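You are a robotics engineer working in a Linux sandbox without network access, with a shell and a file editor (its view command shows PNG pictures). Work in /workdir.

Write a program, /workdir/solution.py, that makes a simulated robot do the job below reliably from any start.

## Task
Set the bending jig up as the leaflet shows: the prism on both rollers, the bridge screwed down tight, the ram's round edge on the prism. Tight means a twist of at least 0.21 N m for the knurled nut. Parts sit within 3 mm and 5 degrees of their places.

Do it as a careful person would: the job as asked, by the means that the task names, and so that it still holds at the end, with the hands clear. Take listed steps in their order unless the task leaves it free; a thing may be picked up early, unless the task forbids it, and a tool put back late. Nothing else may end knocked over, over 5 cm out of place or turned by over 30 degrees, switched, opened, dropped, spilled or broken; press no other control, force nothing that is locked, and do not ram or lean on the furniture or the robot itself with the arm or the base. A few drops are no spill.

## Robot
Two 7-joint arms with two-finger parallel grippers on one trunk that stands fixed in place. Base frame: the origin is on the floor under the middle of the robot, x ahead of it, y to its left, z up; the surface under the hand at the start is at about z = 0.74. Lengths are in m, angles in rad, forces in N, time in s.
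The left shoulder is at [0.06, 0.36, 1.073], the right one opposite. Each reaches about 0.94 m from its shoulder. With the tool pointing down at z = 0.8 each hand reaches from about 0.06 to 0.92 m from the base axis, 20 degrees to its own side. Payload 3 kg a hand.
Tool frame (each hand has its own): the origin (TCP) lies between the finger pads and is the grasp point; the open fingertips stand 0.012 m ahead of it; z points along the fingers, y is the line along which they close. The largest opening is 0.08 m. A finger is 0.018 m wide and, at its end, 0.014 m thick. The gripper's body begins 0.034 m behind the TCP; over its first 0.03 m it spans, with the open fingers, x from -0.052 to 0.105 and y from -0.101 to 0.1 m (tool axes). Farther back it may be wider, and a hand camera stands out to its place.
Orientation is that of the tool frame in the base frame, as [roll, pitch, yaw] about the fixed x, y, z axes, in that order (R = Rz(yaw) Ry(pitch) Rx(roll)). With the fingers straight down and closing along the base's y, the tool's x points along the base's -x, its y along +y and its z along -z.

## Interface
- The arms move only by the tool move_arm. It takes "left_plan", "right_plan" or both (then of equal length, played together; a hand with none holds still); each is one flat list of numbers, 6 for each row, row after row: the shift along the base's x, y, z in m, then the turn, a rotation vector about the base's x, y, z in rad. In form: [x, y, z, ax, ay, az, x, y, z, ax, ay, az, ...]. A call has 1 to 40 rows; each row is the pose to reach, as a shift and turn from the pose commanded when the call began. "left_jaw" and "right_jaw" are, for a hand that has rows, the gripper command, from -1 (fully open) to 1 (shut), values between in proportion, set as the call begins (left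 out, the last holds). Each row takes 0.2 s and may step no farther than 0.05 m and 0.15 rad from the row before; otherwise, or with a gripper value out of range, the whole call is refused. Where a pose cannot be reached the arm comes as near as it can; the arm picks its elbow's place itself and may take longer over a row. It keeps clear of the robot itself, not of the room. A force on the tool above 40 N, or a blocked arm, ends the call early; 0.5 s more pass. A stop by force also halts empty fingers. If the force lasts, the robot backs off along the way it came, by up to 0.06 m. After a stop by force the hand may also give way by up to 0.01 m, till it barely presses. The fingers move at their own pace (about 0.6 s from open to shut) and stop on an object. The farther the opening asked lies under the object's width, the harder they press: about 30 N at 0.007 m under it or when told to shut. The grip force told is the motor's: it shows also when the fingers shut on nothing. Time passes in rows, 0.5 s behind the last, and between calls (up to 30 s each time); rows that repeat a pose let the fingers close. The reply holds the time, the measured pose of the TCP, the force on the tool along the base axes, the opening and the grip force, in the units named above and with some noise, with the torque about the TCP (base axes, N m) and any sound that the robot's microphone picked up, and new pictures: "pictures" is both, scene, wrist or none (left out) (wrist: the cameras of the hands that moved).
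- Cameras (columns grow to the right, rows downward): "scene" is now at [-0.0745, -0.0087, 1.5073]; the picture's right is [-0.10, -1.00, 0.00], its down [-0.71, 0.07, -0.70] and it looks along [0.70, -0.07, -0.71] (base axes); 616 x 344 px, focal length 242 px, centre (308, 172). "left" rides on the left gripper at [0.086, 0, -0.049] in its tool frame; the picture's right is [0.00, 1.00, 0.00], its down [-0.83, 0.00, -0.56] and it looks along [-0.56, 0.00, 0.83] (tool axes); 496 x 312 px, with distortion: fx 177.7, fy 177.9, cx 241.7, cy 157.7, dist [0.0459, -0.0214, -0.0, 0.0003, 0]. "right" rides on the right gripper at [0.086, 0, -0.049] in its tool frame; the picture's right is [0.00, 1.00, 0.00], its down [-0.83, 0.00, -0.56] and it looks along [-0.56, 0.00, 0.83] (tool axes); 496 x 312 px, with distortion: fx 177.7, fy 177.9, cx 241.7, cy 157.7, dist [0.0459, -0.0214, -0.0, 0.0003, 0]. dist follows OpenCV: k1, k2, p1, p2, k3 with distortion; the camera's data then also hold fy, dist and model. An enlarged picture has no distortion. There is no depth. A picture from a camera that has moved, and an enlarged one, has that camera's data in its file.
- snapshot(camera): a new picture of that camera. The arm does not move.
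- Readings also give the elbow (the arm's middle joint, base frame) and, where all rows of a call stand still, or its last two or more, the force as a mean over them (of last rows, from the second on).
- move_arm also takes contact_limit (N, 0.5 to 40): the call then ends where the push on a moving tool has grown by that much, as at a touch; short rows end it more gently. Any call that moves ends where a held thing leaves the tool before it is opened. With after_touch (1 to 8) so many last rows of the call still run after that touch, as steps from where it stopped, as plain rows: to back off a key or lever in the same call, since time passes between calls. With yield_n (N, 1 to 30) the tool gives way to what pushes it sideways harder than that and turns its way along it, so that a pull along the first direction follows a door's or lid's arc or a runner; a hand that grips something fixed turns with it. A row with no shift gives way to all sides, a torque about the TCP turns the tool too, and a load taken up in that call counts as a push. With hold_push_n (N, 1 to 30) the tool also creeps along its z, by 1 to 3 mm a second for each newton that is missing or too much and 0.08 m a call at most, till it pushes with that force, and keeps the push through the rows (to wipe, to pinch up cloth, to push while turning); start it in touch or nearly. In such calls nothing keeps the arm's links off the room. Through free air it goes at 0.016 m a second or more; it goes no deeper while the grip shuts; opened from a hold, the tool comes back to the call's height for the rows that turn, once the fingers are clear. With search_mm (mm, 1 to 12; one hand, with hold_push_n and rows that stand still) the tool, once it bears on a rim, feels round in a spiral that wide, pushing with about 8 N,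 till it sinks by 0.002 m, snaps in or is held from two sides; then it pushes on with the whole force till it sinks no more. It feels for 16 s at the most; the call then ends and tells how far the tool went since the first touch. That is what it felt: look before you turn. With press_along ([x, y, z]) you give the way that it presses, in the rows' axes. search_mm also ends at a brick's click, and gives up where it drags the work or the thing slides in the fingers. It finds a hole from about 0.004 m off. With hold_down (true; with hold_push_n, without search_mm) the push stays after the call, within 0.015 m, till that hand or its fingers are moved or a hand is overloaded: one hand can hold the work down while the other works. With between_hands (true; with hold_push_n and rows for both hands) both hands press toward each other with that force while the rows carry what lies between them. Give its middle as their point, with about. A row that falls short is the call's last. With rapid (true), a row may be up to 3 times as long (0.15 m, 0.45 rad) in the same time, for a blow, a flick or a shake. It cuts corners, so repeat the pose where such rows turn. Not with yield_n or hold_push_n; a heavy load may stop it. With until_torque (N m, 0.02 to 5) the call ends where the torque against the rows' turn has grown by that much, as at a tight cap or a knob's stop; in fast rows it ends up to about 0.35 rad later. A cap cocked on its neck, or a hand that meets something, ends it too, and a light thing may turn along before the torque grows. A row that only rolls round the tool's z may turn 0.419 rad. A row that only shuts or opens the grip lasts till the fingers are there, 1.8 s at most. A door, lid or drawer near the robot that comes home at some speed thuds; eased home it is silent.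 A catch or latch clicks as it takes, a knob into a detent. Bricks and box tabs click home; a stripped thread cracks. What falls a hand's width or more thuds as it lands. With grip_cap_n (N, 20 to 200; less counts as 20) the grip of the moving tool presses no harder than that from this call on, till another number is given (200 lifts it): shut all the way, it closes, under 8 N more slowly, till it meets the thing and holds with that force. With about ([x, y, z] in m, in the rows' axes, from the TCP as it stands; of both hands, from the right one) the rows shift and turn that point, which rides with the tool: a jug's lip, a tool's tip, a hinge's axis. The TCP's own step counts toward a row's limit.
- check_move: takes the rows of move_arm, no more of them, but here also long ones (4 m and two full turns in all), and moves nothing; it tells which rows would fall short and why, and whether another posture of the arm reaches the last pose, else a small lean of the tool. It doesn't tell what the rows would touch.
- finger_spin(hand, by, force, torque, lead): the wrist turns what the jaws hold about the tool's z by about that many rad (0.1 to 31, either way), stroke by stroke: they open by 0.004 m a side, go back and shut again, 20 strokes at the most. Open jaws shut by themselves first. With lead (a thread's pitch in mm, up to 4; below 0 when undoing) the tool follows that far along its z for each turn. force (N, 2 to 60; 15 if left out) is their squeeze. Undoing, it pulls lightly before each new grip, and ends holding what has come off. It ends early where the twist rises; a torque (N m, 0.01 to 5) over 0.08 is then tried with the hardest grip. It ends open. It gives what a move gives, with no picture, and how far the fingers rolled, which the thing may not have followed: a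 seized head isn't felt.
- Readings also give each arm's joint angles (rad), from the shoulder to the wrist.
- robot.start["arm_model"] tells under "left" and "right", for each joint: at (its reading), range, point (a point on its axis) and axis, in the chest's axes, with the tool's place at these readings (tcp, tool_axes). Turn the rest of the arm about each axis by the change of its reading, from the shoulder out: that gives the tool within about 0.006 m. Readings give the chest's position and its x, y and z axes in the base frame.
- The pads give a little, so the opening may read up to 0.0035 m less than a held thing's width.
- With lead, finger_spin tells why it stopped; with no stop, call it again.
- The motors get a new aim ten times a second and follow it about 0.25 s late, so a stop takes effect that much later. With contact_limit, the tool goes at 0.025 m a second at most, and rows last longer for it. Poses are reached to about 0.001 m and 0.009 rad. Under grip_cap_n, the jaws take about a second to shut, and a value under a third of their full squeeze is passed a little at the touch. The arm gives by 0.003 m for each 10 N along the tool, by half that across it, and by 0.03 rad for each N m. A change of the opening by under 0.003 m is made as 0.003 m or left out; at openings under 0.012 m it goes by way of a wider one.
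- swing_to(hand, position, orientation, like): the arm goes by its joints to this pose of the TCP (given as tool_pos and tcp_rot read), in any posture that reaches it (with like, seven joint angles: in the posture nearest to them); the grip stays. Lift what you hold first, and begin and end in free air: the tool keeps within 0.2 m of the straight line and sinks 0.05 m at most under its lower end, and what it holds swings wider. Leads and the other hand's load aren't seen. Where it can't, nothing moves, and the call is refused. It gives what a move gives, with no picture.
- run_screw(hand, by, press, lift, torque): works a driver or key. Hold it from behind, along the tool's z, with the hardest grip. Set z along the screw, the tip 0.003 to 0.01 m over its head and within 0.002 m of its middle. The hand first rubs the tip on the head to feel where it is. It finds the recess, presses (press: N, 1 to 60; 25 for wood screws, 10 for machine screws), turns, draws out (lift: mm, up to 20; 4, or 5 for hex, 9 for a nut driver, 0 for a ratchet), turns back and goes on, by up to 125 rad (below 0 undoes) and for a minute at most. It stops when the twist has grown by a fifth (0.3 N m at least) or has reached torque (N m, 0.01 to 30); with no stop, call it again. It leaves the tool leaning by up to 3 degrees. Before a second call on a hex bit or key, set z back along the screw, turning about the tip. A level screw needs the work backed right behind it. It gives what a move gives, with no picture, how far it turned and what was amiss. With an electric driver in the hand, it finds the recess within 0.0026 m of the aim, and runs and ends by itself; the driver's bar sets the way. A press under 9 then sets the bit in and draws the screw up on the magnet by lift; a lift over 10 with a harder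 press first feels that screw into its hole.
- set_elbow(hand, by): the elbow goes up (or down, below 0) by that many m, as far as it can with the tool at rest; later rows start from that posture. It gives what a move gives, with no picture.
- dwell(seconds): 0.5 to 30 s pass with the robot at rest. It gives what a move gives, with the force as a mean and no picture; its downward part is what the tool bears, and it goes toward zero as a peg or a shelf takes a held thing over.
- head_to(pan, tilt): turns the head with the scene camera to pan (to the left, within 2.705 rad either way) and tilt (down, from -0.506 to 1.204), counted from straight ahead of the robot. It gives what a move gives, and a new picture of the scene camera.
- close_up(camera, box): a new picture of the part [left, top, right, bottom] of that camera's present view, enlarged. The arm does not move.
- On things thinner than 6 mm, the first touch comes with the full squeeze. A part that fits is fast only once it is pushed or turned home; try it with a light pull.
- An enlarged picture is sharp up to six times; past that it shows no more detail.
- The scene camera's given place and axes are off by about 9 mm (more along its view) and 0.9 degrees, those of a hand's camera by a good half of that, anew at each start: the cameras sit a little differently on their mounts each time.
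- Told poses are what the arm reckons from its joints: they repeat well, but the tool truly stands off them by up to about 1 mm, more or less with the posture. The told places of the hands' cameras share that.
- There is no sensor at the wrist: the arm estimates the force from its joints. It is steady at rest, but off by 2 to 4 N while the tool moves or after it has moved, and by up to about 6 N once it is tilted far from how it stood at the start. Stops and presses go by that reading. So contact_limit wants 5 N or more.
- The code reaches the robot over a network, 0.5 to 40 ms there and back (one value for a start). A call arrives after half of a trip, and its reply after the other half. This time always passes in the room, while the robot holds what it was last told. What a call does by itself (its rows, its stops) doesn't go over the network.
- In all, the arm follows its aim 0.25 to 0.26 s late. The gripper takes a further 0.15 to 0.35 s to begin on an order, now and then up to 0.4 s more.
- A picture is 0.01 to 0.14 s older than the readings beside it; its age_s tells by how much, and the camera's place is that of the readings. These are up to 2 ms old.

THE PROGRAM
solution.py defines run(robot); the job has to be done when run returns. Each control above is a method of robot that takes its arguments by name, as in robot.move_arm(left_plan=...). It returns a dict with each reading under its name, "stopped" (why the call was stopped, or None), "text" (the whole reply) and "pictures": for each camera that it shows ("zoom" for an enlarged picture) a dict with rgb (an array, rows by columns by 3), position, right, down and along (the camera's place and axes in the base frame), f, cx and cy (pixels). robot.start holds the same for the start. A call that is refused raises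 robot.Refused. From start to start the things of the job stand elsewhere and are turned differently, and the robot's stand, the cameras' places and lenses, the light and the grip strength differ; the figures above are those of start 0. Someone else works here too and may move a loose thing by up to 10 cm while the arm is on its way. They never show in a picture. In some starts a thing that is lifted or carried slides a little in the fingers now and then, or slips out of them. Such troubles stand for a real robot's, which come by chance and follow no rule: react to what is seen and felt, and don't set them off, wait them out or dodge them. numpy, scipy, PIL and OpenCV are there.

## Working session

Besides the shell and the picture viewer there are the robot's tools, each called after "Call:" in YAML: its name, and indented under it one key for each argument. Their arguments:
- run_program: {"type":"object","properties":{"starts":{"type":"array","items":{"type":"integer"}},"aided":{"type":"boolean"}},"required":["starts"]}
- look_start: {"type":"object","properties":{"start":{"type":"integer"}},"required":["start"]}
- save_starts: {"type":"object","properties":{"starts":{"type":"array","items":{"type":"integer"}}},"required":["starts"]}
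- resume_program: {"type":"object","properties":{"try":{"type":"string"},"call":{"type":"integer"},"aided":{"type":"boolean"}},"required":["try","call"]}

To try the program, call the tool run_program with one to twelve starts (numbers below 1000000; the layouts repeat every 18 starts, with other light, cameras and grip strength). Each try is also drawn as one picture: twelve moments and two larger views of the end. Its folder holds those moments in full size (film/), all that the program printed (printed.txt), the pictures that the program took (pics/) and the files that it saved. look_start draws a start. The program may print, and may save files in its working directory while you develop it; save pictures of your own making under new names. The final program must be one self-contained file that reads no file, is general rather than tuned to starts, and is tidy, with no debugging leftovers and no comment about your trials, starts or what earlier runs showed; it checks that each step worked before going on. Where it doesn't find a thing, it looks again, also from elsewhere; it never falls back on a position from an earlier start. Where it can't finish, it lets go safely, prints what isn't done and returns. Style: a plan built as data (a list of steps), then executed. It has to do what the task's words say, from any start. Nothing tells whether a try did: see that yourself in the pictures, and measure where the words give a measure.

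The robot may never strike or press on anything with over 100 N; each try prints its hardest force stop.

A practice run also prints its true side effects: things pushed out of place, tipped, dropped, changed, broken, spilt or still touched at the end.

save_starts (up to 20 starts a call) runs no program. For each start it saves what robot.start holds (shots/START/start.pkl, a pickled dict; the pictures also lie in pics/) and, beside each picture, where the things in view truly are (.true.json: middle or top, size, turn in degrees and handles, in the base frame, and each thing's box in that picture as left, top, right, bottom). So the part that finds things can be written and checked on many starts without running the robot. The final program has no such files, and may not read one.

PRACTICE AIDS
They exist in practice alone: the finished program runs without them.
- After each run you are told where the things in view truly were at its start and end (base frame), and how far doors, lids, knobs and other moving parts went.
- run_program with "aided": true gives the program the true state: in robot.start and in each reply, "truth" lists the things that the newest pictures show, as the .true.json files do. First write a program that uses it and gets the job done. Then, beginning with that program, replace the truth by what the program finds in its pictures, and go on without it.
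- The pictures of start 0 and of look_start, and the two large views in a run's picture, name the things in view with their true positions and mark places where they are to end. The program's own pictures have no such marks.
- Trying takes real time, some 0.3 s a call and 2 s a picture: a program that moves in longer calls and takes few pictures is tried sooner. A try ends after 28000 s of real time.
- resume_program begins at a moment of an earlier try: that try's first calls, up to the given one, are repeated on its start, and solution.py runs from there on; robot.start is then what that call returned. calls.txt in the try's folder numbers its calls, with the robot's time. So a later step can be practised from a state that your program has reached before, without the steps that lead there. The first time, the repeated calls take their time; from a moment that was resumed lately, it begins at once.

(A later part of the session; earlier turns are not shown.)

```bash
cd /workdir; cat src/b_models.py src/c_find.py
```

```text
# ---------------------------------------------------------------- the things of the job
# Each lies in its own frame with z up from its underside. The jig's x runs along the prism, its y along the bridge.

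POST_Y, SPAN_X = 0.048, 0.05
ROLLER_Z, PRISM_Z, BRIDGE_Z, NUT_Z, RAM_Z, STUD_Z = 0.039, 0.044, 0.1043, 0.1223, 0.084, 0.14
CAMERA = frame((0.086, 0, -0.0485), rot(-0.5975 * Y) @ rot(np.pi / 2 * Z))


def rectangle(x, y, z):
    return [(-x, -y, z), (x, -y, z), (x, y, z), (-x, y, z), (-x, -y, z)]


def jig_shape():
    s = Shape().box((-0.095, 0.095), (-0.065, 0.065), (0, 0.016))
    for k in (-1, 1):
        post, x = shift(y=k * POST_Y), k * SPAN_X
        s.round([(0.0089, 0.016), (0.0089, BRIDGE_Z)], post, rims=[1])
        s.round([(0.005, BRIDGE_Z), (0.005, 0.1213)], post, rims=[0])
        s.round([(0.004, 0.1213), (0.004, 0.138), (0.003, STUD_Z)], post, rims=[2])
        s.box((x - 0.004, x + 0.004), (-0.024, 0.024), (0.016, 0.034))
        for j in (-1, 1):
            s.box((x - 0.011, x + 0.011), (j * 0.0308, j * 0.034), (0.016, 0.042))
            s.box((x - 0.011, x + 0.011), (j * 0.024, j * 0.0308), (0.016, 0.034))
            for i in (-1, 1):
                s.box((x + i * 0.0056, x + i * 0.011), (j * 0.024, j * 0.0308), (0.034, 0.042))
        for px, py in ((0.072, 0.024), (0.072, -0.024), (0.084, 0)):
            s.round([(0.003, 0.016), (0.003, 0.0527), (0.0012, 0.0543)], shift(k * px, py), rims=[1])
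    return s


def board_shape():
    s = Shape().box((-0.07, 0.07), (-0.075, 0.075), (0, 0.0078))
    for y in (-0.057, -0.013):
        s.box((-0.055, 0.055), (y - 0.003, y + 0.003), (0.0078, 0.0157))
        for x in (-0.038, -0.022, 0.022, 0.038):
            s.box((x - 0.002, x + 0.002), (y - 0.003, y + 0.003), (0.0157, 0.02), drawn=False)
    for x in (-0.03, 0.03):
        s.round([(0.003, 0.0078), (0.003, 0.015)], shift(x, 0.045))
    return s


def bridge_shape():
    s = Shape().box((-0.016, 0.016), (-0.063, 0.063), (0, 0.018))
    for z in (0, 0.018):
        s.polyline(rectangle(0.008, 0.0226, z)).circle(0.0054, z, shift(y=POST_Y)).circle(0.0054, z, shift(y=-POST_Y))
    return s


def ram_shape():
    nose = [(0.005 * np.cos(a), 0.005 - 0.005 * np.sin(a)) for a in np.linspace(0.2, np.pi / 2, 5)]
    side = [(k * x, z) for x, z in [(0.0075, 0.062), (0.0075, 0.012)] + nose for k in (-1, 1)]
    s = Shape().solid(np.array([(x, y, z) for x, z in side for y in (-0.0218, 0.0218)]))
    return s.round([(0.012, 0.062), (0.012, 0.0742), (0.0096, 0.077)])


def nut_shape():
    s = Shape().round([(0.0138, 0.005), (0.0138, 0.015)]).round([(0.008, 0), (0.008, 0.005)], rims=[0])
    return s.circle(0.0042, 0.015).circle(0.0042, 0)


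SHAPES = {
    "jig": jig_shape(),
    "board": board_shape(),
    "holder": Shape().box((-0.025, 0.025), (-0.04, 0.04), (0, 0.028)).polyline(rectangle(0.008, 0.023, 0.028)),
    "leaflet": Shape().solid(np.vstack([corners((-0.21, 0.21), (-0.094, 0.094), (0,)),
                                        corners((-0.21, 0.21), (0,), (0.265,))])),
    "roller": Shape().round([(0.005, -0.03), (0.005, 0.03)], shift(z=0.005) @ turn(X, np.pi / 2)),
    "prism": Shape().box((-0.08, 0.08), (-0.02, 0.02), (0, 0.04)),
    "bridge": bridge_shape(),
    "nut": nut_shape(),
    "ram": ram_shape(),
}


def body_shape():
    """The gripper without its fingers, in the tool's frame."""
    s = Shape().solid(np.vstack([corners((-0.016, 0.016), (-0.095, 0.095), (-0.034,)),
                                 corners((-0.02, 0.02), (-0.101, 0.101), (-0.04, -0.1))]), False)
    s.box((-0.052, -0.028), (-0.016, 0.016), (-0.081, -0.044), False)
    s.solid(apply(CAMERA, corners((-0.015, 0.015), (-0.014, 0.014), (-0.028, 0.002))), False)
    s.solid(np.vstack([corners((0.025,), (-0.006, 0.006), (-0.104, -0.088)),
                       corners((0.08,), (-0.006, 0.006), (-0.08, -0.064))]), False)
    s.round([(0.032, -0.11), (0.032, -0.09)], drawn=False).round([(0.045, -0.19), (0.045, -0.11)], drawn=False)
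    return s.box((-0.022, 0.022), (-0.104, 0.104), (-0.14, -0.1), False)


@lru_cache(64)
def finger_shape(gap):
    """Both fingers at an opening; the lines are the dark pads' edges that the hand's camera sees."""
    s, g = Shape(), gap / 2
    for k in (-1, 1):
        s.box((-0.0088, 0.0088), (k * g, k * (g + 0.0142)), (-0.0055, 0.012), False)
        s.solid(np.vstack([corners((-0.0088, 0.0088), (k * (g + 0.007), k * (g + 0.0142)), (-0.0055,)),
                           corners((-0.0105, 0.0105), (k * (g + 0.01), k * (g + 0.026)), (-0.023, -0.034))]), False)
        inner, outer = k * (g + 0.002), k * (g + 0.0097)
        s.polyline([(0.0088, inner, 0.012), (0.0088, outer, 0.012), (0.0088, outer, -0.0055), (0.0088, inner, -0.0055)])
        s.polyline([(-0.0088, inner, -0.0055), (-0.0088, k * (g + 0.007), -0.0055)])
    return s


BODY = body_shape()


class Handling(NamedTuple):
    """How a part is held and put in."""
    holds: list  # points between the pads, each with the line along which they close and the part's width there
    makeshifts: list  # more of them, only good for moving it on the table
    back: float  # how far the tool's origin stays behind such a point
    alike: list  # the turns that leave the part as it was
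    release: float  # how high over its seat it is let go
    entry: float  # how high over its seat it is clear of the jig


def spins(axis, step, through=(0, 0, 0)):
    return np.array([frame(through) @ turn(axis, a) @ inv(frame(through)) for a in deg(np.arange(0, 360, step))])


def products(first, second):
    return (np.asarray(first)[:, None] @ np.asarray(second)[None]).reshape(-1, 4, 4)


HANDLING = {
    "roller": Handling([((0, 0, 0.005), T[:3, 0], 0.01) for T in spins(Y, 10)[:18]], [],
                       0.0085, products(spins(Z, 180), spins(Y, 10, (0, 0, 0.005))), 0.0, 0.013),
    "prism": Handling([((x, 0, 0.02), Y, 0.04) for x in (-0.031, 0.031)], [((0, 0, 0.02), Y, 0.04)],
                      0.008, spins(Z, 180), 0.0, 0.016),
    "bridge": Handling([((0, y, 0.009), X, 0.032) for y in (0, -0.012, 0.012)],
                       [((0, y, 0.009), X, 0.032) for y in (-0.03, 0.03)], 0.007, spins(Z, 180), 0.0, 0.041),
    "nut": Handling([((0, 0, 0.01), T[:3, 0], 0.0276) for T in spins(Z, 15)[:12]], [],
                    0.005, spins(Z, 15), 0.0082, 0.0225),
    "ram": Handling([((0, 0, 0.0608), Y, 0.0436)],
                    [((0, 0, z), Y, 0.0436) for z in (0.025, 0.042)] + [((0, y, 0.031), Z, 0.062) for y in (-0.019, 0.019)],
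                    0.0035, spins(Z, 180), 0.0035, 0.044),
}


# ---------------------------------------------------------------- finding things

TINTS = {"table": (0, 0, -0.1), "grey": (0.135, 0.075, -0.1), "dark": (0.115, 0.1, -0.7),
         "wood": (0.31, -0.18, -0.35), "brass": (0.28, -0.42, -0.4), "blue": (-0.1, 0.29, -0.5)}
COLOURS = {"jig": {"dark"}, "leaflet": set(TINTS) - {"table"}, "board": {"wood"}, "holder": {"wood"},
           "prism": {"grey"}, "bridge": {"blue"}, "nut": {"brass"}, "ram": {"grey", "dark"},
           "roller": {"grey", "dark"}, "fingers": {"grey", "dark"}}
ON_TABLE, LOOSE = (0.005, 0.005, 0, 0, 0, 0.15), (0.003, 0.003, 0.003, 0.25, 0.25, 0.25)
WIDE, FINE = (0.004, 0.003, 0.002, 0.001, 0.0007), (0.001, 0.0005, 0.0003)


def lying(kind, pose=np.eye(4)):
    """The pose moved so that the thing's middle is over the origin and its lowest point at zero."""
    shape = SHAPES[kind]
    return shift(*-apply(pose, shape.middle)[:2], -apply(pose, shape.vertices)[:, 2].min()) @ pose


# The ways in which each thing rests on a level top, each with the turns about the vertical that look different.
HALF_ROUND, ALL_ROUND = deg(np.arange(0, 180, 7.5)), deg(np.arange(0, 360, 7.5))
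LIES = {kind: [(lying(kind), HALF_ROUND)] for kind in SHAPES}
LIES["leaflet"] = [(lying("leaflet"), deg(np.arange(45, 136, 3)))]
LIES["board"] = [(lying("board"), ALL_ROUND)]
LIES["nut"] = [(lying("nut"), [0.0])] + [(lying("nut", turn(Y, deg(a))), ALL_ROUND[::2]) for a in (25, 50)]
LIES["ram"] = [(lying("ram", turn(Y, deg(84.5))), ALL_ROUND)]


def around(point, reach):
    return np.array([point[:2] - reach, point[:2] + reach])


class Chart:
    """A view's colours laid out on a level plane."""

    def __init__(self, view, z, area, step):
        self.eye, self.z, self.low, self.step = view.pose[:3, 3], z, area[0], step
        x, y = np.meshgrid(*(np.arange(a, b, step) for a, b in area.T))
        self.points = np.dstack([x, y, np.full_like(x, z)])
        pixels = view.project(self.points)
        self.seen = view.inside(pixels, 1)
        off = (view.tints(pixels)[:, :, None] - np.array(list(TINTS.values()))) / (0.05, 0.05, 0.22)
        likely = np.exp(-0.5 * np.minimum((off ** 2).sum(axis=-1), 100))
        self.shares = dict(zip(TINTS, np.moveaxis(likely / likely.sum(axis=-1, keepdims=True), -1, 0) * self.seen))

    def cover(self, thing, floor, ceiling, low, size):
        """The cells that a thing covers as seen from the eye, counting what of it lies between two heights."""
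        mask = np.zeros(size, np.float32)
        for tips in thing.shape.tips:
            p = apply(thing.pose, tips)
            if p[:, 2].max() > floor:
                drop = self.eye[2] - np.clip(p[:, 2:], floor, min(ceiling, self.eye[2] - 0.005))
                flat = self.eye[:2] + (p[:, :2] - self.eye[:2]) * (self.eye[2] - self.z) / drop
                cells = np.clip((flat - low) / self.step, -3e4, 3e4)
                cv2.fillConvexPoly(mask, cv2.convexHull(np.int32(cells * 16)), 1, shift=4)
        return mask

    def template(self, thing, low, size):
        """Weights that give one for the thing's colour all within its silhouette and none on the rim round it."""
        bottom = thing.hull[:, 2].min()
        floor = thing.middle[2] if thing.kind in ("ram", "roller") else bottom
        inside = self.cover(thing, floor, bottom + 0.042 if thing.kind in ("jig", "leaflet") else np.inf, low, size)
        rim = cv2.dilate(inside, np.ones((9, 9))) - inside
        return inside / max(inside.sum(), 1) - rim / max(rim.sum(), 1)

    def evidence(self, kind, screens):
        """How surely each cell has the colour of a kind, and the same with the hidden cells left open."""
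        share, hidden = sum(self.shares[colour] for colour in COLOURS[kind]), ~self.seen
        for screen in screens:
            covered = cv2.dilate(self.cover(screen, self.z, np.inf, self.low, share.shape), np.ones((3, 3))) > 0
            hidden |= covered
            if COLOURS[kind] & (COLOURS[screen.kind] | ({"grey"} if screen.kind == "jig" else set())):
                share = share * ~covered
        return np.float32(share), np.float32(np.maximum(share, 0.4 * hidden))


def cell_size(thing):
    return np.clip(np.sqrt(np.sort(np.ptp(thing.shape.bounds, axis=0))[1:].prod()) / 24, 0.0012, 0.005)


def table_top(view):
    """The low and high corners of the table's top, within the arms' range."""
    chart = Chart(view, LEVEL, RANGE, 0.008)
    green = cv2.morphologyEx(np.uint8(chart.shares["table"] > 0.5), cv2.MORPH_OPEN, np.ones((7, 7)))
    return np.percentile(chart.points[green > 0][:, :2], [2, 98], axis=0)


def matches(view, kind, lie, yaws, area, screens):
    """Poses of a thing on the table whose silhouette fits the view's colours."""
    thing = Thing(kind, SHAPES[kind], shift(z=LEVEL) @ lie)
    span, step = np.ptp(thing.hull, axis=0), cell_size(thing)
    chart = Chart(view, min(thing.middle[2], LEVEL + 0.02), area, step)
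    share, evidence = chart.evidence(kind, screens)
    half = int((0.55 * np.hypot(*span[:2]) + min(span[2], 0.04)) / step) + 5
    play, found = int(0.4 * span[:2].max() / step) + 2, []
    padded = cv2.copyMakeBorder(evidence, *[half + play] * 4, cv2.BORDER_CONSTANT, value=0.4)
    mass = cv2.GaussianBlur(share, (0, 0), 0.3 * np.sqrt(span[0] * span[1]) / step)
    for _ in range(5):
        _, peak, _, (i, j) = cv2.minMaxLoc(mass)
        if peak < 0.15:
            break
        cv2.circle(mass, (i, j), int(0.6 * span[:2].max() / step), 0, -1)
        seed, window, row = chart.points[j, i, :2], padded[j:, i:][:2 * (half + play) + 1, :2 * (half + play) + 1], []
        for yaw in yaws:
            pose = shift(*seed) @ turn(Z, yaw) @ thing.pose
            template = chart.template(thing.at(pose), seed - half * step, (2 * half + 1,) * 2)
            _, score, _, at = cv2.minMaxLoc(cv2.matchTemplate(window, template, cv2.TM_CCORR))
            row.append((score, thing.at(shift(*(np.array(at) - play) * step) @ pose)))
        peaks = [m for k, m in enumerate(row) if m[0] >= max(0.25, *(row[(k + d) % len(row)][0] for d in range(-2, 3)))]
        found += [match for _, match in sorted(peaks, key=lambda m: -m[0])[:4]]
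    return found


def likeness(view, thing, others):
    """How well the colours in and round a thing's silhouette bear it out, up to one."""
    area = around(thing.middle, 0.6 * np.linalg.norm(np.ptp(thing.shape.bounds, axis=0)) + 0.03)
    chart = Chart(view, min(thing.middle[2], thing.hull[:, 2].min() + 0.02), area, cell_size(thing))
    evidence = chart.evidence(thing.kind, others + view.hand)[1]
    return float((chart.template(thing, chart.low, evidence.shape) * evidence).sum())


def settle(thing, eye, others):
    """Moves a small thing along the line of sight, from the table up to the board or the jig if it lies over one."""
    way = eye - thing.middle
    for other in others:
        height = {("nut", "board"): 0.0078, ("roller", "board"): 0.0157, ("nut", "jig"): 0.016}.get(
            (thing.kind, other.kind))
        if height:
            pose = shift(*way * height / way[2]) @ thing.pose
            if (np.abs(apply(inv(other.pose), thing.at(pose).middle)) < other.shape.bounds[1])[:2].all():
                thing.pose = pose


def refine(thing, views, others, spread, starts=1, about=None, widths=(0.003, 0.0015, 0.0007)):
    """Fits a thing to the views from some starts within the spread; gives its support in each."""
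    freedom, results = Freedom(thing, spread, frame(thing.middle) if about is None else about), []
    pairs = [(view, thing, others + view.hand) for view in views]
    for k, start in enumerate(np.random.default_rng(0).uniform(-1, 1, (starts, len(freedom.value)))):
        freedom.set(start * (k > 0))
        support = fit(pairs, [freedom], widths)
        results.append((np.mean(support) - 0.004 * freedom.value @ freedom.value, freedom.value, support))
        if min(support) > 0.9 or (k == 0 and max(support) < 0.2):
            break
    _, value, support = max(results, key=lambda r: r[0])
    freedom.set(value)
    return support


def search(view, kind, others, area, guesses=()):
    """The things of a kind that a view shows in an area, each with a merit up to two, the likeliest first."""
    found, tries = [], [(0, guess.at(guess.pose)) for guess in guesses]
    for k, (lie, yaws) in enumerate(LIES[kind]):
        for thing in matches(view, kind, lie, yaws, area, others + view.hand):
            settle(thing, view.pose[:3, 3], others)
            tries.append((0.08 * (k > 0), thing))
    for doubt, thing in tries:
        support = refine(thing, [view], others, LOOSE if doubt else ON_TABLE, 3)[0]
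        found.append((support + likeness(view, thing, others) - doubt, thing))
    found.sort(key=lambda m: -m[0])
    size = np.ptp(SHAPES[kind].bounds, axis=0).max()
    return [(merit, t) for k, (merit, t) in enumerate(found)
            if all(np.linalg.norm(t.middle - u.middle) > 0.6 * size for _, u in found[:k])]


def calibrate(views, jig, others, fixed):
    """Finds how a camera sits, and unless it is fixed where the jig stands, from views of it; gives their support."""
    sightings = []
    for view in views:
        for _, seen in search(view, "jig", others, around(jig.place, 0.17))[:1]:
            seen.pose = seen.pose @ turn(Z, np.pi * (seen.pose[:3, 0] @ jig.pose[:3, 0] < 0))
            if refine(seen, [view], others, (0.006, 0.006, 0.012, 0.015, 0.015, 0.08), 8, widths=WIDE)[0] > 0.55:
                sightings.append((view, view.project(seen.hull) / view.focal))
    if not sightings:
        return [0.0]
    freedoms = [Freedom(views[0].mount, (0.004, 0.004, 0.008, 0.008, 0.008, 0.008)),
                Freedom(jig, np.multiply((0.02, 0.02, 0, 0, 0, 0.05), 0.01 if fixed else 1))]

    def misses(value):
        freedoms[0].set(value[:6])
        freedoms[1].set(value[6:])
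        return np.concatenate([value] + [(v.project(jig.hull) / v.focal - p).ravel() / 0.003 for v, p in sightings])

    misses(least_squares(misses, np.zeros(9), loss="soft_l1").x)
    pairs = [(view, jig, others + view.hand) for view in views]
    pads = [(view, part, ()) for view in views for part in view.hand]
    fit(pairs, freedoms, WIDE[-3:])
    return fit(pairs + pads, freedoms, (0.002, 0.0015) + FINE)[:len(pairs)]
```

```bash
cd /workdir; cat src/d_arm.py src/e_choose.py
```

```text
# ---------------------------------------------------------------- the arm's links

class Chain:
    """An arm's joints, from the model that the robot tells."""

    def __init__(self, start, hand):
        model = start["arm_model"][hand]
        chest = frame(start["chest position"], np.transpose(start["chest axes"]))
        self.at = np.array(model["at"], float)
        self.low, self.high = np.transpose(model["range"])
        self.axes = unit(np.array(model["axis"], float)) @ chest[:3, :3].T
        self.points = apply(chest, model["point"])
        self.tool = chest @ frame(model["tcp"], Rotation.from_matrix(np.transpose(model["tool_axes"])).as_matrix())
        self.shoulder = self.points[1]
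        elbow, wrist, flange = self.points[3], self.points[5], apply(self.tool, -0.207 * Z)
        back = self.axes[4] * np.sign(self.axes[4] @ (elbow - wrist))
        balls = [(3, elbow, 0.085), (5, flange, 0.055), (5, wrist, 0.055), (5, apply(self.tool, -0.24 * Z), 0.05)]
        balls += [(4, wrist + s * back, 0.065) for s in (0.17, 0.24, 0.31)]
        balls += [(4, wrist + s * back + k * self.axes[5], 0.05) for s in (0, 0.08) for k in (-0.07, 0.07)]
        self.links, self.centres, self.radii = (np.array(v) for v in zip(*balls))

    def moves(self, q):
        """How each link has moved from the model's posture."""
        moves, T = [], np.eye(4)
        for axis, point, angle in zip(self.axes, self.points, q - self.at):
            R = rot(axis * angle)
            T = T @ frame(point - R @ point, R)
            moves.append(T)
        return np.array(moves)

    def pose(self, q):
        return self.moves(q)[-1] @ self.tool

    def balls(self, q):
        moves = self.moves(q)[self.links]
        return np.einsum("nij,nj->ni", moves[:, :3, :3], self.centres) + moves[:, :3, 3]

    def slack(self, q):
        return np.minimum(q - self.low, self.high - q)

    def solve(self, q, goal, rounds=12, ease=0.0):
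        """The joints nearest to q for a pose of the tool, or None; `ease` draws them away from their stops."""
        q = np.array(q, float)
        for i in range(rounds):
            moves = self.moves(q)
            T = moves[-1] @ self.tool
            error = np.r_[goal[:3, 3] - T[:3, 3], 0.3 * cv2.Rodrigues(goal[:3, :3] @ T[:3, :3].T)[0].ravel()]
            easing = ease and i < rounds - 8
            if np.linalg.norm(error) < 2e-4 and not easing:
                return q
            axes = np.einsum("nij,nj->ni", moves[:, :3, :3], self.axes)
            points = np.einsum("nij,nj->ni", moves[:, :3, :3], self.points) + moves[:, :3, 3]
            J = np.hstack([np.cross(axes, T[:3, 3] - points), 0.3 * axes]).T
            drift = ease * (np.exp(2 * (self.low - q)) - np.exp(2 * (q - self.high))) if easing else np.zeros(7)
            for _ in range(2):
                step = drift + J.T @ np.linalg.solve(J @ J.T + 1e-4 * np.eye(6), error - J @ drift)
                stuck = (self.slack(q) < 1e-6) & (self.slack(q + step) < 0)
                if not stuck.any():
                    break
                J[:, stuck] = 0
            q = np.clip(q + step / max(1, np.abs(step).max() / 0.4), self.low, self.high)
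        return None

    def follow(self, q, poses):
        """The joints along a row of poses, or None where the arm can't keep to it."""
        path = []
        for pose in poses:
            last, q = q, self.solve(q, pose)
            if q is None or np.abs(q - last).max() > 0.6:
                return None
            path.append(q)
        return path

    def eased(self, q, pose):
        """Joints for the same pose that lie farther from their stops, or None."""
        return self.solve(q, pose, rounds=60, ease=0.5)

    def span(self, poses):
        """How far from the shoulder the wrist has to be, at the least."""
        way = poses[..., :3, 3] - self.shoulder
        along = (way * poses[..., :3, 2]).sum(axis=-1)
        return np.hypot(along - 0.207, np.linalg.norm(np.cross(way, poses[..., :3, 2]), axis=-1) - 0.088)


# ---------------------------------------------------------------- keeping clear

class Room:
    """The table's top and the things that are known on it."""

    def __init__(self):
        self.area, self.things, self.jig = RANGE, [], None

    def loose(self, kind):
        return [t for t in self.things if t.kind == kind and t.seat is None]

    def besides(self, thing):
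        return [t for t in self.things if t is not thing]

    def move_jig(self, pose):
        self.jig.pose = pose
        for thing in self.things:
            if thing.seat is not None:
                thing.pose = pose @ thing.seat

    def clearance(self, tool, parts, skip=(), most=0.02):
        """How near the parts that ride with the tool come to the table and the things."""
        for part in parts:
            pose = tool @ part.pose
            tips, (low, high) = apply(pose, part.shape.vertices), part.shape.bounds
            most = min(most, tips[:, 2].min() - LEVEL)
            for thing in self.things:
                T, berth = inv(pose) @ thing.pose, 0.005 * (thing.kind == "leaflet")
                hull, reach = apply(T, thing.shape.hull), most + berth
                if thing in skip or (hull.min(axis=0) > high + reach).any() or (hull.max(axis=0) < low - reach).any():
                    continue
                points = apply(T, thing.shape.skin)
                points = points[((points > low - reach) & (points < high + reach)).all(axis=1)]
                if len(points):
                    most = min(most, part.shape.distance(points).min() - berth, thing.distance(tips).min() - berth)
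                if most < 0:
                    return most
        return most

    def admits(self, chain, q):
        """Whether the arm's links keep off the table, the things and the sides."""
        centres, radii = chain.balls(q), chain.radii + 0.01
        if (centres[:, 2] - radii < LEVEL).any() or (np.abs(centres[:, 1]) + radii > 0.7).any():
            return False
        return all((thing.distance(centres) > radii).all() for thing in self.things)

    def follow(self, chain, q, poses):
        """The joints at the end of a row of poses, or None where the arm can't keep to it with room to spare."""
        path = chain.follow(q, poses)
        fine = path and all(chain.slack(p).min() > 0.03 and p[3] > 0.62 and self.admits(chain, p) for p in path)
        return path[-1] if fine else None


def hand_parts(gap, load=None):
    """What rides with the tool, in its frame."""
    parts = [Thing("hand", BODY, np.eye(4)), Thing("fingers", finger_shape(round(gap, 4)), np.eye(4))]
    return parts + [load] * (load is not None)


def glide(A, B, extra_turns):
    """Poses from A to B that turn about the vertical the short way round, and by some full turns more."""
    (yaw, lean), (yaw_b, lean_b) = yaw_and_lean(A), yaw_and_lean(B)
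    by = (yaw_b - yaw + np.pi) % (2 * np.pi) - np.pi + 2 * np.pi * extra_turns
    n = int(max(apart(A, B)[0] / 0.04, np.hypot(by, 1.2 * np.linalg.norm(lean_b - lean)) / 0.125)) + 1
    return [tool_pose(A[:3, 3] + s * (B[:3, 3] - A[:3, 3]), yaw + s * by, lean + s * (lean_b - lean))
            for s in np.arange(1, n + 1) / n]


def route(room, chain, q, start, goal, parts):
    """A way up, across and down that keeps clear, with the joints at its end; None if there is none."""
    def clear(poses, margin):
        return all(room.clearance(T, parts, most=margin) >= margin for T in poses)

    def high(poses):
        return all(apply(T @ p.pose, p.shape.vertices)[:, 2].min() > LEVEL + 0.05 for T in poses for p in parts)

    lowest = max(start[2, 3], goal[2, 3])
    for z in [lowest] + [z for z in LEVEL + np.array([0.1, 0.15, 0.2, 0.25, 0.31]) if z > lowest + 0.01]:
        A, B = raised(start, z), raised(goal, z)
        up, descent = (line(start, A) if z > start[2, 3] else []), (line(B, goal, 0.02) if z > goal[2, 3] else [])
        if not (high([A, B]) and clear([A, B], 0.01)):
            continue
        top = room.follow(chain, q, up) if up else q
        if top is None or not clear(descent, 0.002):
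            return None
        for inward in (0, 0.12):
            for turns in sorted((0, -1, 1), key=lambda k: len(glide(A, B, k)))[:2]:
                across = glide(A, B, turns)
                bulge = inward * np.sin(np.linspace(0, np.pi, len(across) + 1)[1:])
                across = [shift(-b) @ T for b, T in zip(bulge, across)]
                across = [T for P, Q in zip([A] + across, across) for T in line(P, Q, 0.048)]
                end = room.follow(chain, top, across + descent)
                if end is not None and high(across) and clear(across, 0.01):
                    return up + across + descent, end
    return None


# ---------------------------------------------------------------- driving an arm

class Trouble(Exception):
    """A step didn't come out as meant."""


class Arm:
    def __init__(self, robot, hand, room):
        self.robot, self.hand, self.room = robot, hand, room
        self.chain, self.camera = Chain(robot.start, hand), Camera(robot, hand)
        self.side = 1 if hand == "left" else -1
        self.rest = tool_pose((0.42, 0.5 * self.side, LEVEL + 0.28))
        self.bias, self.load = np.zeros(3), None
        self.note(robot.start)
        self.aim = self.reading

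    def note(self, reply):
        told = {key[len(self.hand) + 1:]: value for key, value in reply.items() if key.startswith(self.hand)}
        self.reading = frame(told["tool_pos"], Rotation.from_euler("xyz", told["tcp_rot"]).as_matrix())
        self.q, self.gap, self.stop = np.array(told["joint angles"]), told["finger_gap"], reply["stopped"]
        self.force, self.torque = np.array(told["wrist_force"]), np.array(told["torque"])

    @property
    def pose(self):
        return frame(self.bias) @ self.reading

    def move(self, poses, gap=None, **options):
        """Plays the poses as rows; tells whether the last one was reached."""
        poses = [frame(-self.bias) @ T for T in poses]
        if gap is not None:
            options[self.hand + "_jaw"] = float(np.clip(1 - gap / 0.04, -1, 1))
        if apart(self.aim, poses[0])[0] > 0.045 or apart(self.aim, poses[0])[1] > 0.14:
            poses = line(self.aim, poses[0])[:-1] + poses
        for i in range(0, len(poses), 40):
            start, some = self.aim, poses[i:i + 40]
            rows = [np.r_[T[:3, 3] - start[:3, 3], rotvec(T[:3, :3] @ start[:3, :3].T)] for T in some]
            self.note(self.robot.move_arm(**{self.hand + "_plan": np.ravel(rows).tolist()}, **options))
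            self.aim = some[-1]
            if self.stop and "on the row's line" in self.stop:
                way = unit(self.aim[:3, 3] - start[:3, 3])
                self.aim = frame(way * (way @ (self.reading - self.aim)[:3, 3])) @ self.aim
            distance, angle = apart(self.aim, self.reading)
            if distance > 0.0025 or angle > 0.025 or (self.stop and "measured one" in self.stop):
                self.aim = self.reading
            if self.stop or distance > 0.006 or angle > 0.06:
                return False
        return True

    def jaws(self, gap):
        """Opens or shuts the fingers, and waits for them."""
        self.move([frame(self.bias) @ self.aim], gap)

    def travel(self, goal, gap=None):
        """Goes up, across and down to the goal, with what the hand holds."""
        for fresh in (False, True):
            way = route(self.room, self.chain, self.q, self.pose, goal, hand_parts(max(self.gap, gap or 0), self.load))
            if way:
                if not self.move(way[0] + [goal], gap):
                    raise Trouble(f"the {self.hand} arm stopped on its way ({self.stop})")
                return
            if not fresh:
                self.relax()
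        raise Trouble(f"the {self.hand} arm has no clear way")

    def relax(self):
        """Brings the joints away from their stops, with the tool in free air."""
        pose = raised(self.pose, max(self.pose[2, 3], LEVEL + 0.22))
        self.move(line(self.pose, pose), contact_limit=15)
        q = self.chain.eased(self.q, pose)
        if q is not None:
            angles = Rotation.from_matrix(pose[:3, :3]).as_euler("xyz")
            try:
                self.note(self.robot.swing_to(hand=self.hand, position=pose[:3, 3].tolist(),
                                              orientation=angles.tolist(), like=q.tolist()))
                self.aim = self.reading
            except self.robot.Refused:
                pass

    def park(self):
        if apart(self.pose, self.rest)[0] > 0.02:
            self.travel(self.rest)

    def look(self, points=None):
        """A picture of the hand's camera, which also tells the tool's place more truly than the readings do."""
        view = self.camera.take(points, self.pose @ CAMERA)
        tool = view.told @ inv(CAMERA)
        view.hand = [p.at(tool) for p in hand_parts(self.gap)[1:]]
        self.bias += (0.5 if self.bias.any() else 1) * (tool[:3, 3] - self.pose[:3, 3])
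        view.tool = tool
        return view


# ---------------------------------------------------------------- choosing grips

HOVER, LONGEST = 0.07, 0.712


class Grip(NamedTuple):
    arm: Arm
    part: Thing
    pose: np.ndarray  # of the tool, in the part's frame
    width: float
    opening: float = 0.0
    goal: np.ndarray = None  # the part's pose when it is let go

    @property
    def grasp(self):
        return self.part.pose @ self.pose


@lru_cache
def grip_poses(kind, rough):
    """Poses of the tool in a part's frame, with their costs and the part's widths; rough ones may sit askew."""
    handling, poses, costs, widths = HANDLING[kind], [], [], []
    rolls, yaws = ((0, -9, 9, -18, 18), (0, -15, 15, -30, 30)) if rough else ((0,), (0,))
    sits = list(itertools.product(rolls, yaws[:1] if kind == "nut" else yaws, (0, 0.002, 0.004)))
    askew = [turn(X, deg(roll)) @ turn(Z, deg(yaw)) @ shift(z=-handling.back - more) for roll, yaw, more in sits]
    for (point, axis, width), sign in itertools.product(handling.holds + handling.makeshifts * rough, (1, -1)):
        z = -Z if abs(axis[2]) < 1e-6 else np.cross(axis, Y)
        approaches = frame(point, np.column_stack([np.cross(sign * axis, z), sign * axis, z])) @ spins(Y, 5 + 5 * rough)
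        poses.append(products(approaches, askew))
        off_middle = 600 * np.linalg.norm(point - SHAPES[kind].middle)
        costs += [off_middle + abs(roll) + abs(yaw) + 3000 * more for roll, yaw, more in sits] * len(approaches)
        widths += [width] * len(poses[-1])
    return np.vstack(poses), np.array(costs), np.array(widths)


def pinches(grip):
    """Whether both pads come down far enough beside the part to take it."""
    x, y, z = apply(inv(grip.pose), grip.part.shape.skin).T
    y = y[(np.abs(x) < 0.0075) & (z < 0.0095) & (z > -0.0055)]
    return len(y) > 0 and min(y.max(), -y.min()) > 0.44 * grip.width


def awkwardness(arm, poses, steepest=50):
    """A cost for each of some poses of the tool: its lean in degrees, with more for a long reach or a far turn."""
    lean = np.degrees(np.arccos(np.clip(-poses[:, 2, 2], -1, 1)))
    span, way = arm.chain.span(poses), poses[:, :3, 3] - arm.chain.shoulder
    outward = (unit(way[:, :2]) * poses[:, :2, 0]).sum(axis=1)
    cost = lean * (1 if steepest < 60 else 0.2) + 400 * np.maximum(span - 0.67, 0) + 8 * (1 + outward)
    return np.where((lean < steepest) & (span < LONGEST), cost - 30 * arm.side * way[:, 1], np.inf)


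def placing_costs(arm, load, goals):
    """The ram lies flat and is put in upright, so for that the hand has to lie level."""
    return awkwardness(arm, goals @ inv(load.pose), 112 if load.kind == "ram" and goals[0, 2, 2] > 0.9 else 50)


def placings(arm, load, width, goals, skip=()):
    """Each (cost, goal) at which the hand has room to let go of its load, the cheapest first."""
    costs = placing_costs(arm, load, goals)
    for k in np.argsort(costs)[:16]:
        if np.isfinite(costs[k]):
            room = arm.room.clearance(goals[k] @ inv(load.pose), hand_parts(width + 0.008), skip, 0.004)
            if room > 0.001:
                yield costs[k] + 3000 * (0.004 - room), goals[k]


def arrives(arm, q, start, end, rise, parts):
    """The joints with which the arm gets from a pose of the tool to over another and down to it, or None."""
    over = shift(z=rise) @ end
    for posture in (q, arm.chain.eased(q, start)):
        way = posture is not None and route(arm.room, arm.chain, posture, start, over, parts)
        there = arm.room.follow(arm.chain, way[1], line(over, end, 0.02)) if way else None
        if there is not None:
            return there
    return None


def workable(grip, rise):
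    """Whether the arm can come down on the part, and then bring it to its goal."""
    arm, over, hand = grip.arm, shift(z=HOVER) @ grip.grasp, hand_parts(grip.opening)
    if min(arm.room.clearance(T, hand, most=0.002) for T in line(over, grip.grasp, 0.012)) < 0.0012:
        return False
    q = arrives(arm, arm.q, arm.pose, grip.grasp, HOVER, hand)
    q = None if q is None else arm.chain.solve(q, over)
    if q is None:
        return False
    things, arm.room.things = arm.room.things, arm.room.besides(grip.part)
    q = arrives(arm, q, over, grip.goal @ grip.pose, rise, hand_parts(grip.width, grip.part.at(inv(grip.pose))))
    arm.room.things = things
    return q is not None


def choose_grip(arms, parts, goals, rise, rough=False):
    """The best way to take one of the parts and bring it to one of the goals, or None."""
    options, order = [], itertools.count()
    for arm, part in itertools.product(arms, parts):
        poses, costs, widths = grip_poses(part.kind, rough)
        grasps = part.pose @ poses
        lowest = grasps[:, 2, 3] + 0.012 * grasps[:, 2, 2] - np.abs(grasps[:, 2, 0]) * 0.0088
        lowest -= np.abs(grasps[:, 2, 1]) * (widths / 2 + 0.019)
        astray = np.minimum(np.linalg.norm(grasps[:, :3, :3] - arm.pose[:3, :3], axis=(1, 2)), 1)
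        hovering = np.linalg.norm(arm.pose[:3, 3] - part.middle) < 2 * HOVER
        costs = costs + awkwardness(arm, grasps) + (20 * astray if hovering else 25)
        for k in np.flatnonzero(np.isfinite(costs) & (lowest > LEVEL + 0.0012)):
            least = placing_costs(arm, part.at(inv(poses[k])), goals).min()
            if np.isfinite(least):
                options.append((costs[k] + least, next(order), costs[k], Grip(arm, part, poses[k], widths[k])))
    heapq.heapify(options)
    patience = 60
    while options and patience:
        _, _, cost, grip = heapq.heappop(options)
        if grip.goal is not None:
            if workable(grip, rise):
                return grip
            patience -= 1
        elif pinches(grip):
            arm, extras = grip.arm, (0.02, 0.01, 0.035) if rough else (0.02, 0.01)
            room, opening = max(((arm.room.clearance(grip.grasp, hand_parts(opening), most=0.004), opening)
                                 for opening in np.minimum(grip.width + np.array(extras), 0.08)),
                                key=lambda o: o[0] + 0.1 * min(o[1], grip.width + 0.02))
            cost += 3000 * (0.004 - room) + 500 * abs(opening - grip.width - 0.02)
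            ends = placings(arm, grip.part.at(inv(grip.pose)), grip.width, goals, [grip.part])
            for more, goal in itertools.islice(ends, 2 * int(room > 0.0012)):
                heapq.heappush(options, (cost + more, next(order), cost, grip._replace(opening=opening, goal=goal)))
    return None


def free_poses(room, part):
    """Poses in which a part lies, or all but lies, on a free spot of the table that is near at hand."""
    low, high = np.maximum(room.area[0] + 0.1, (0.42, -0.34)), np.minimum(room.area[1] - 0.1, (0.64, 0.34))
    spots = corners(np.arange(low[0], high[0], 0.02), np.arange(low[1], high[1], 0.02), (LEVEL + 0.01,))
    space = np.min([thing.distance(spots) for thing in room.besides(part)], axis=0)
    spot = spots[np.argmax(np.minimum(space, 0.13) - 0.1 * np.linalg.norm(spots - part.middle, axis=1))]
    yaws = deg(np.arange(90, 271, 15) if part.kind == "ram" else np.arange(0, 360, 15))
    lies = [shift(*spot[:2], LEVEL) @ turn(Z, yaw) @ LIES[part.kind][0][0] for yaw in yaws]
    return products(lies, spins(Z, 180 if part.kind == "ram" else 360))
```

```bash
cd /workdir; cat tmp/p1.py tmp/data.py tmp/logwrap.py exp.sh tmp/e5.py tmp/w1.py
```

```text
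from data import *
import time
W=pickle.load(open('/workdir/tmp/worlds.pkl','rb'))
def world(n):
    st,T,area=W[n]; room=g.Room(); room.things=[g.Thing(k,g.SHAPES[k],p) for k,p in T]; room.jig=room.things[0]; room.area=area
    R=type('R',(),dict(start=st)); arms=[g.Arm(R,h,room) for h in g.HANDS]
    for a in arms:
        way=g.route(g.Room(),a.chain,a.q,a.pose,a.rest,g.hand_parts(.08)); a.q=way[1]; a.reading=a.aim=a.rest
    return room,arms
def desc(T):
    y,l=g.yaw_and_lean(T); return '%.0f/%.0f'%(np.degrees(y),np.degrees(np.linalg.norm(l)))
if __name__=='__main__':
  for n in [int(a) for a in sys.argv[1:]] or range(18):
    room,arms=world(n); J=room.jig.pose
    if J[1,0]>0: room.jig.pose=J=J@g.turn(g.Z,np.pi)
    out=[]; t0=time.time()
    for kind,seat in [('roller',g.shift(.05,0,.034)),('roller',g.shift(-.05,0,.034)),('prism',g.shift(z=g.PRISM_Z)),('bridge',g.shift(z=g.BRIDGE_Z)),('nut',g.shift(0,.048,g.NUT_Z)),('nut',g.shift(0,-.048,g.NUT_Z)),('ram',g.shift(z=g.RAM_Z))]:
        H=g.HANDLING[kind]; goals=J@g.shift(z=H.release)@seat@np.array(H.alike); t1=time.time()
        c=g.choose_grip(arms,room.loose(kind),goals,H.entry-H.release+0.012)
        if not c:
            p=room.loose(kind)[0]; c=g.choose_grip(arms,[p],g.free_poses(room,p),0.05,True)
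            if c:
                out.append('RELAY %s %s>%s %s'%(c.arm.hand[0],desc(c.grasp),desc(c.goal@c.pose),np.round(c.pose[:3,3]*1000))+" op%.0f ax%s"%(c.opening*1000,np.round(c.pose[:3,1],2))); p.pose=c.goal
                c=g.choose_grip(arms,room.loose(kind),goals,H.entry-H.release+0.012)
            else: out.append('STUCK %s'%np.round(p.middle,3))
        p=c.part if c else room.loose(kind)[0]
        (len(sys.argv)<2 or time.time()-t1>2 or not c or (out and out[-1][0]=='R')) and out.append(kind[:3]+(' %s %s>%s'%(c.arm.hand[0],desc(c.grasp),desc(c.goal@c.pose)) if c else ' NONE')+(' %.0fs'%(time.time()-t1) if time.time()-t1>2 else ''))
        p.seat=seat; p.pose=J@seat
    print(n,' | '.join(out),flush=True)
import pickle,sys,glob,os
sys.path.insert(0,'/workdir'); sys.path.insert(0,'/workdir/tmp')
import numpy as np, cv2
from dev import *
def rd(f):
    out=[]
    with open(f,'rb') as h:
        while True:
            try: out.append(pickle.load(h))
            except EOFError: return out
G=load(*sorted(glob.glob('/workdir/src/[a-y]_*.py')),'/workdir/tmp/logwrap.py')
g=type('g',(),G)
RUNS=sorted(glob.glob('/workdir/runs/01[56]_start*'))
SURVEYS=sorted(glob.glob('/workdir/runs/014_start*'))
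def get(d):
    st=pickle.load(open(d+'/start.pkl','rb')); L=rd(d+'/pics.pkl')
    things=[G['true_thing'](t) for t in st['truth']]
    return st,L,things
def pv(T): return np.round(np.r_[T[:3,3]*1000,np.degrees(G['rotvec'](T))],2)


import pickle, time, traceback
class Spy:
    """Development wrapper: logs pictures, readings and truth."""
    def __init__(s,robot):
        s._r=robot; s.start=robot.start; s.Refused=robot.Refused; s.log=[]; s.truth=robot.start.get('truth'); s.n=0; s.tag=''; s.clock=0
        pickle.dump(robot.start,open('start.pkl','wb'))
    def __getattr__(s,name):
        def call(**kw):
            r=getattr(s._r,name)(**kw); s.n+=1; s.clock=r.get('clock',s.clock)
            pics=r.get('pictures') or {}
            if pics:
                s.truth=r.get('truth')
                e=dict(n=s.n,cam=kw.get('camera'),tag=s.tag,pic=list(pics.values())[0],truth=s.truth,reply={k:v for k,v in r.items() if k not in('pictures','text','truth')})
                pickle.dump(e,open('pics.pkl','ab'))
            if r.get('stopped'): print('   [%d t=%.0f] STOP'%(s.n,s.clock),r['stopped'][:150])
            if r.get('heard'): print('   [%d t=%.0f] HEARD'%(s.n,s.clock),r['heard'])
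            return r
        return call
KINDS={'support roller':'roller','concrete prism':'prism','blue bridge':'bridge','loading ram':'ram','knurled nut':'nut','parts board':'board','wooden holder':'holder','bending jig base':'jig','leaflet':'leaflet'}
def true_thing(t):
    k=KINDS[t['name']]; yaw=deg(t['yaw']); c=np.array(t['centre'])
    R=rot(Z*yaw)
    if k=='ram': R=R@rot(Y*deg(t['tilt']))
    if k=='roller': R=rot(Z*(yaw+np.pi/2))@rot(Z*np.pi/2)
    if k=='roller': R=rot(Z*yaw)
    mid=SHAPES[k].bounds.mean(axis=0)
    if k=='board': mid=np.array([0,0,0.01])
    return Thing(k,SHAPES[k],frame(c-R@mid,R))
cat src/[a-y]_*.py tmp/logwrap.py $1 > solution.py
def viewpoint(point,yaw,z,pitch=0.0):
    T=tool_pose((0,0,0),yaw,-pitch*Y); C=T@CAMERA
    p=point-C[:3,2]*((point[2]-z-C[2,3])/C[2,2])-C[:3,3]
    return frame(p)@T
def run(robot):
    robot=Spy(robot); room=Room(); arms={h:Arm(robot,h,room) for h in HANDS}; scene=Camera(robot,'scene')
    for a in arms.values(): a.park()
    seen=robot.start['truth']
    robot.tag='survey'; scene.take(corners((0.36,1.0),(-0.5,0.5),(0.74,)))
    room.things=[true_thing(t) for t in seen]
    jig=room.all('jig')[0]
    if not room.all('leaflet'): room.things.append(Thing('leaflet',SHAPES['leaflet'],shift(0.22)@jig.pose))
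    for a in arms.values():
        a.move([a.pose],0.08)
        for yaw in (0,-50,50):
            for back,pitch in ((0,0),(0.03,10),(0.06,20)):
                T=viewpoint(jig.place+[0,0,0.03],deg(yaw)-a.side*deg(20),0.95,deg(pitch))
                if a.chain.span(T)<0.71: break
            t0=time.time()
            try: a.travel(T)
            except Trouble as e: print('cal',a.hand,yaw,e); continue
            robot.tag='cal'; a.look()
        for t in room.things:
            if t.kind in ('roller','nut','prism','bridge','ram') and (t.place[1]>0)==(a.side>0):
                c=apply(t.pose,t.shape.bounds.mean(axis=0)); yaw=deg((c[0]*7919+c[1]*104729)%100-50)
                for z,pitch in ((0.86,0),(0.9,10),(0.93,20),(0.96,20)):
                    T=viewpoint(c,yaw,z,deg(pitch))
                    if a.chain.span(T)<0.71 and room.clearance(T,a.parts())>0.015: break
                try: a.travel(T)
                except Trouble as e: print(t.kind,a.hand,e); continue
                robot.tag=t.kind; a.look()
        a.park()
# layouts from truth + detected leaflet
from d3 import *
W={}
for d in RUNS+SURVEYS:
    n=int(d[-2:])%18
    if n in W: continue
    st,L,truth=get(d); R=type('R',(),dict(start=st)); cam=g.Camera(R,'scene'); cam.mount.pose=MM[d]['scene']
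    v=g.View([e for e in L if e['tag']=='survey'][0]['pic'],cam.mount); things=[]; area=g.table_top(v)
    for k in ORDER: things+=[t for m,t in g.search(v,k,things,area)[:2 if k in('nut','roller') else 1]]
    print(n,' '.join(err(t,truth) for t in things),np.round(things[1].place,3),round(np.degrees(g.heading(things[1].pose[:,0]))),[t['tilt'] for t in st['truth'] if 'bridge' in t['name'] or 'prism' in t['name']],flush=True)
    tl={t['centre'][0]:t['tilt'] for t in st['truth'] if 'nut' in t['name']}
    for t in things:
        if t.kind=='nut':
            u=min([u for u in truth if u.kind=='nut'],key=lambda u:np.linalg.norm(u.middle-t.middle)); tilt=tl[round(u.middle[0],3)]
            Rm=np.eye(3)
            if tilt:
                b=things[2]; p=g.apply(g.inv(b.pose),u.middle); ax=0 if abs(p[0])-.07>abs(p[1])-.075 else 1; out=b.pose[:3,ax]*np.sign(p[ax])
                Rm=g.rot(g.Z*g.heading(out))@g.rot(g.Y*np.radians(tilt))
            t.pose=g.frame(u.middle-Rm@t.shape.middle,Rm)
    W[n]=({k:v for k,v in st.items() if k!='truth'},[(t.kind,t.pose) for t in things],area)
pickle.dump(W,open('worlds.pkl','wb'))
```

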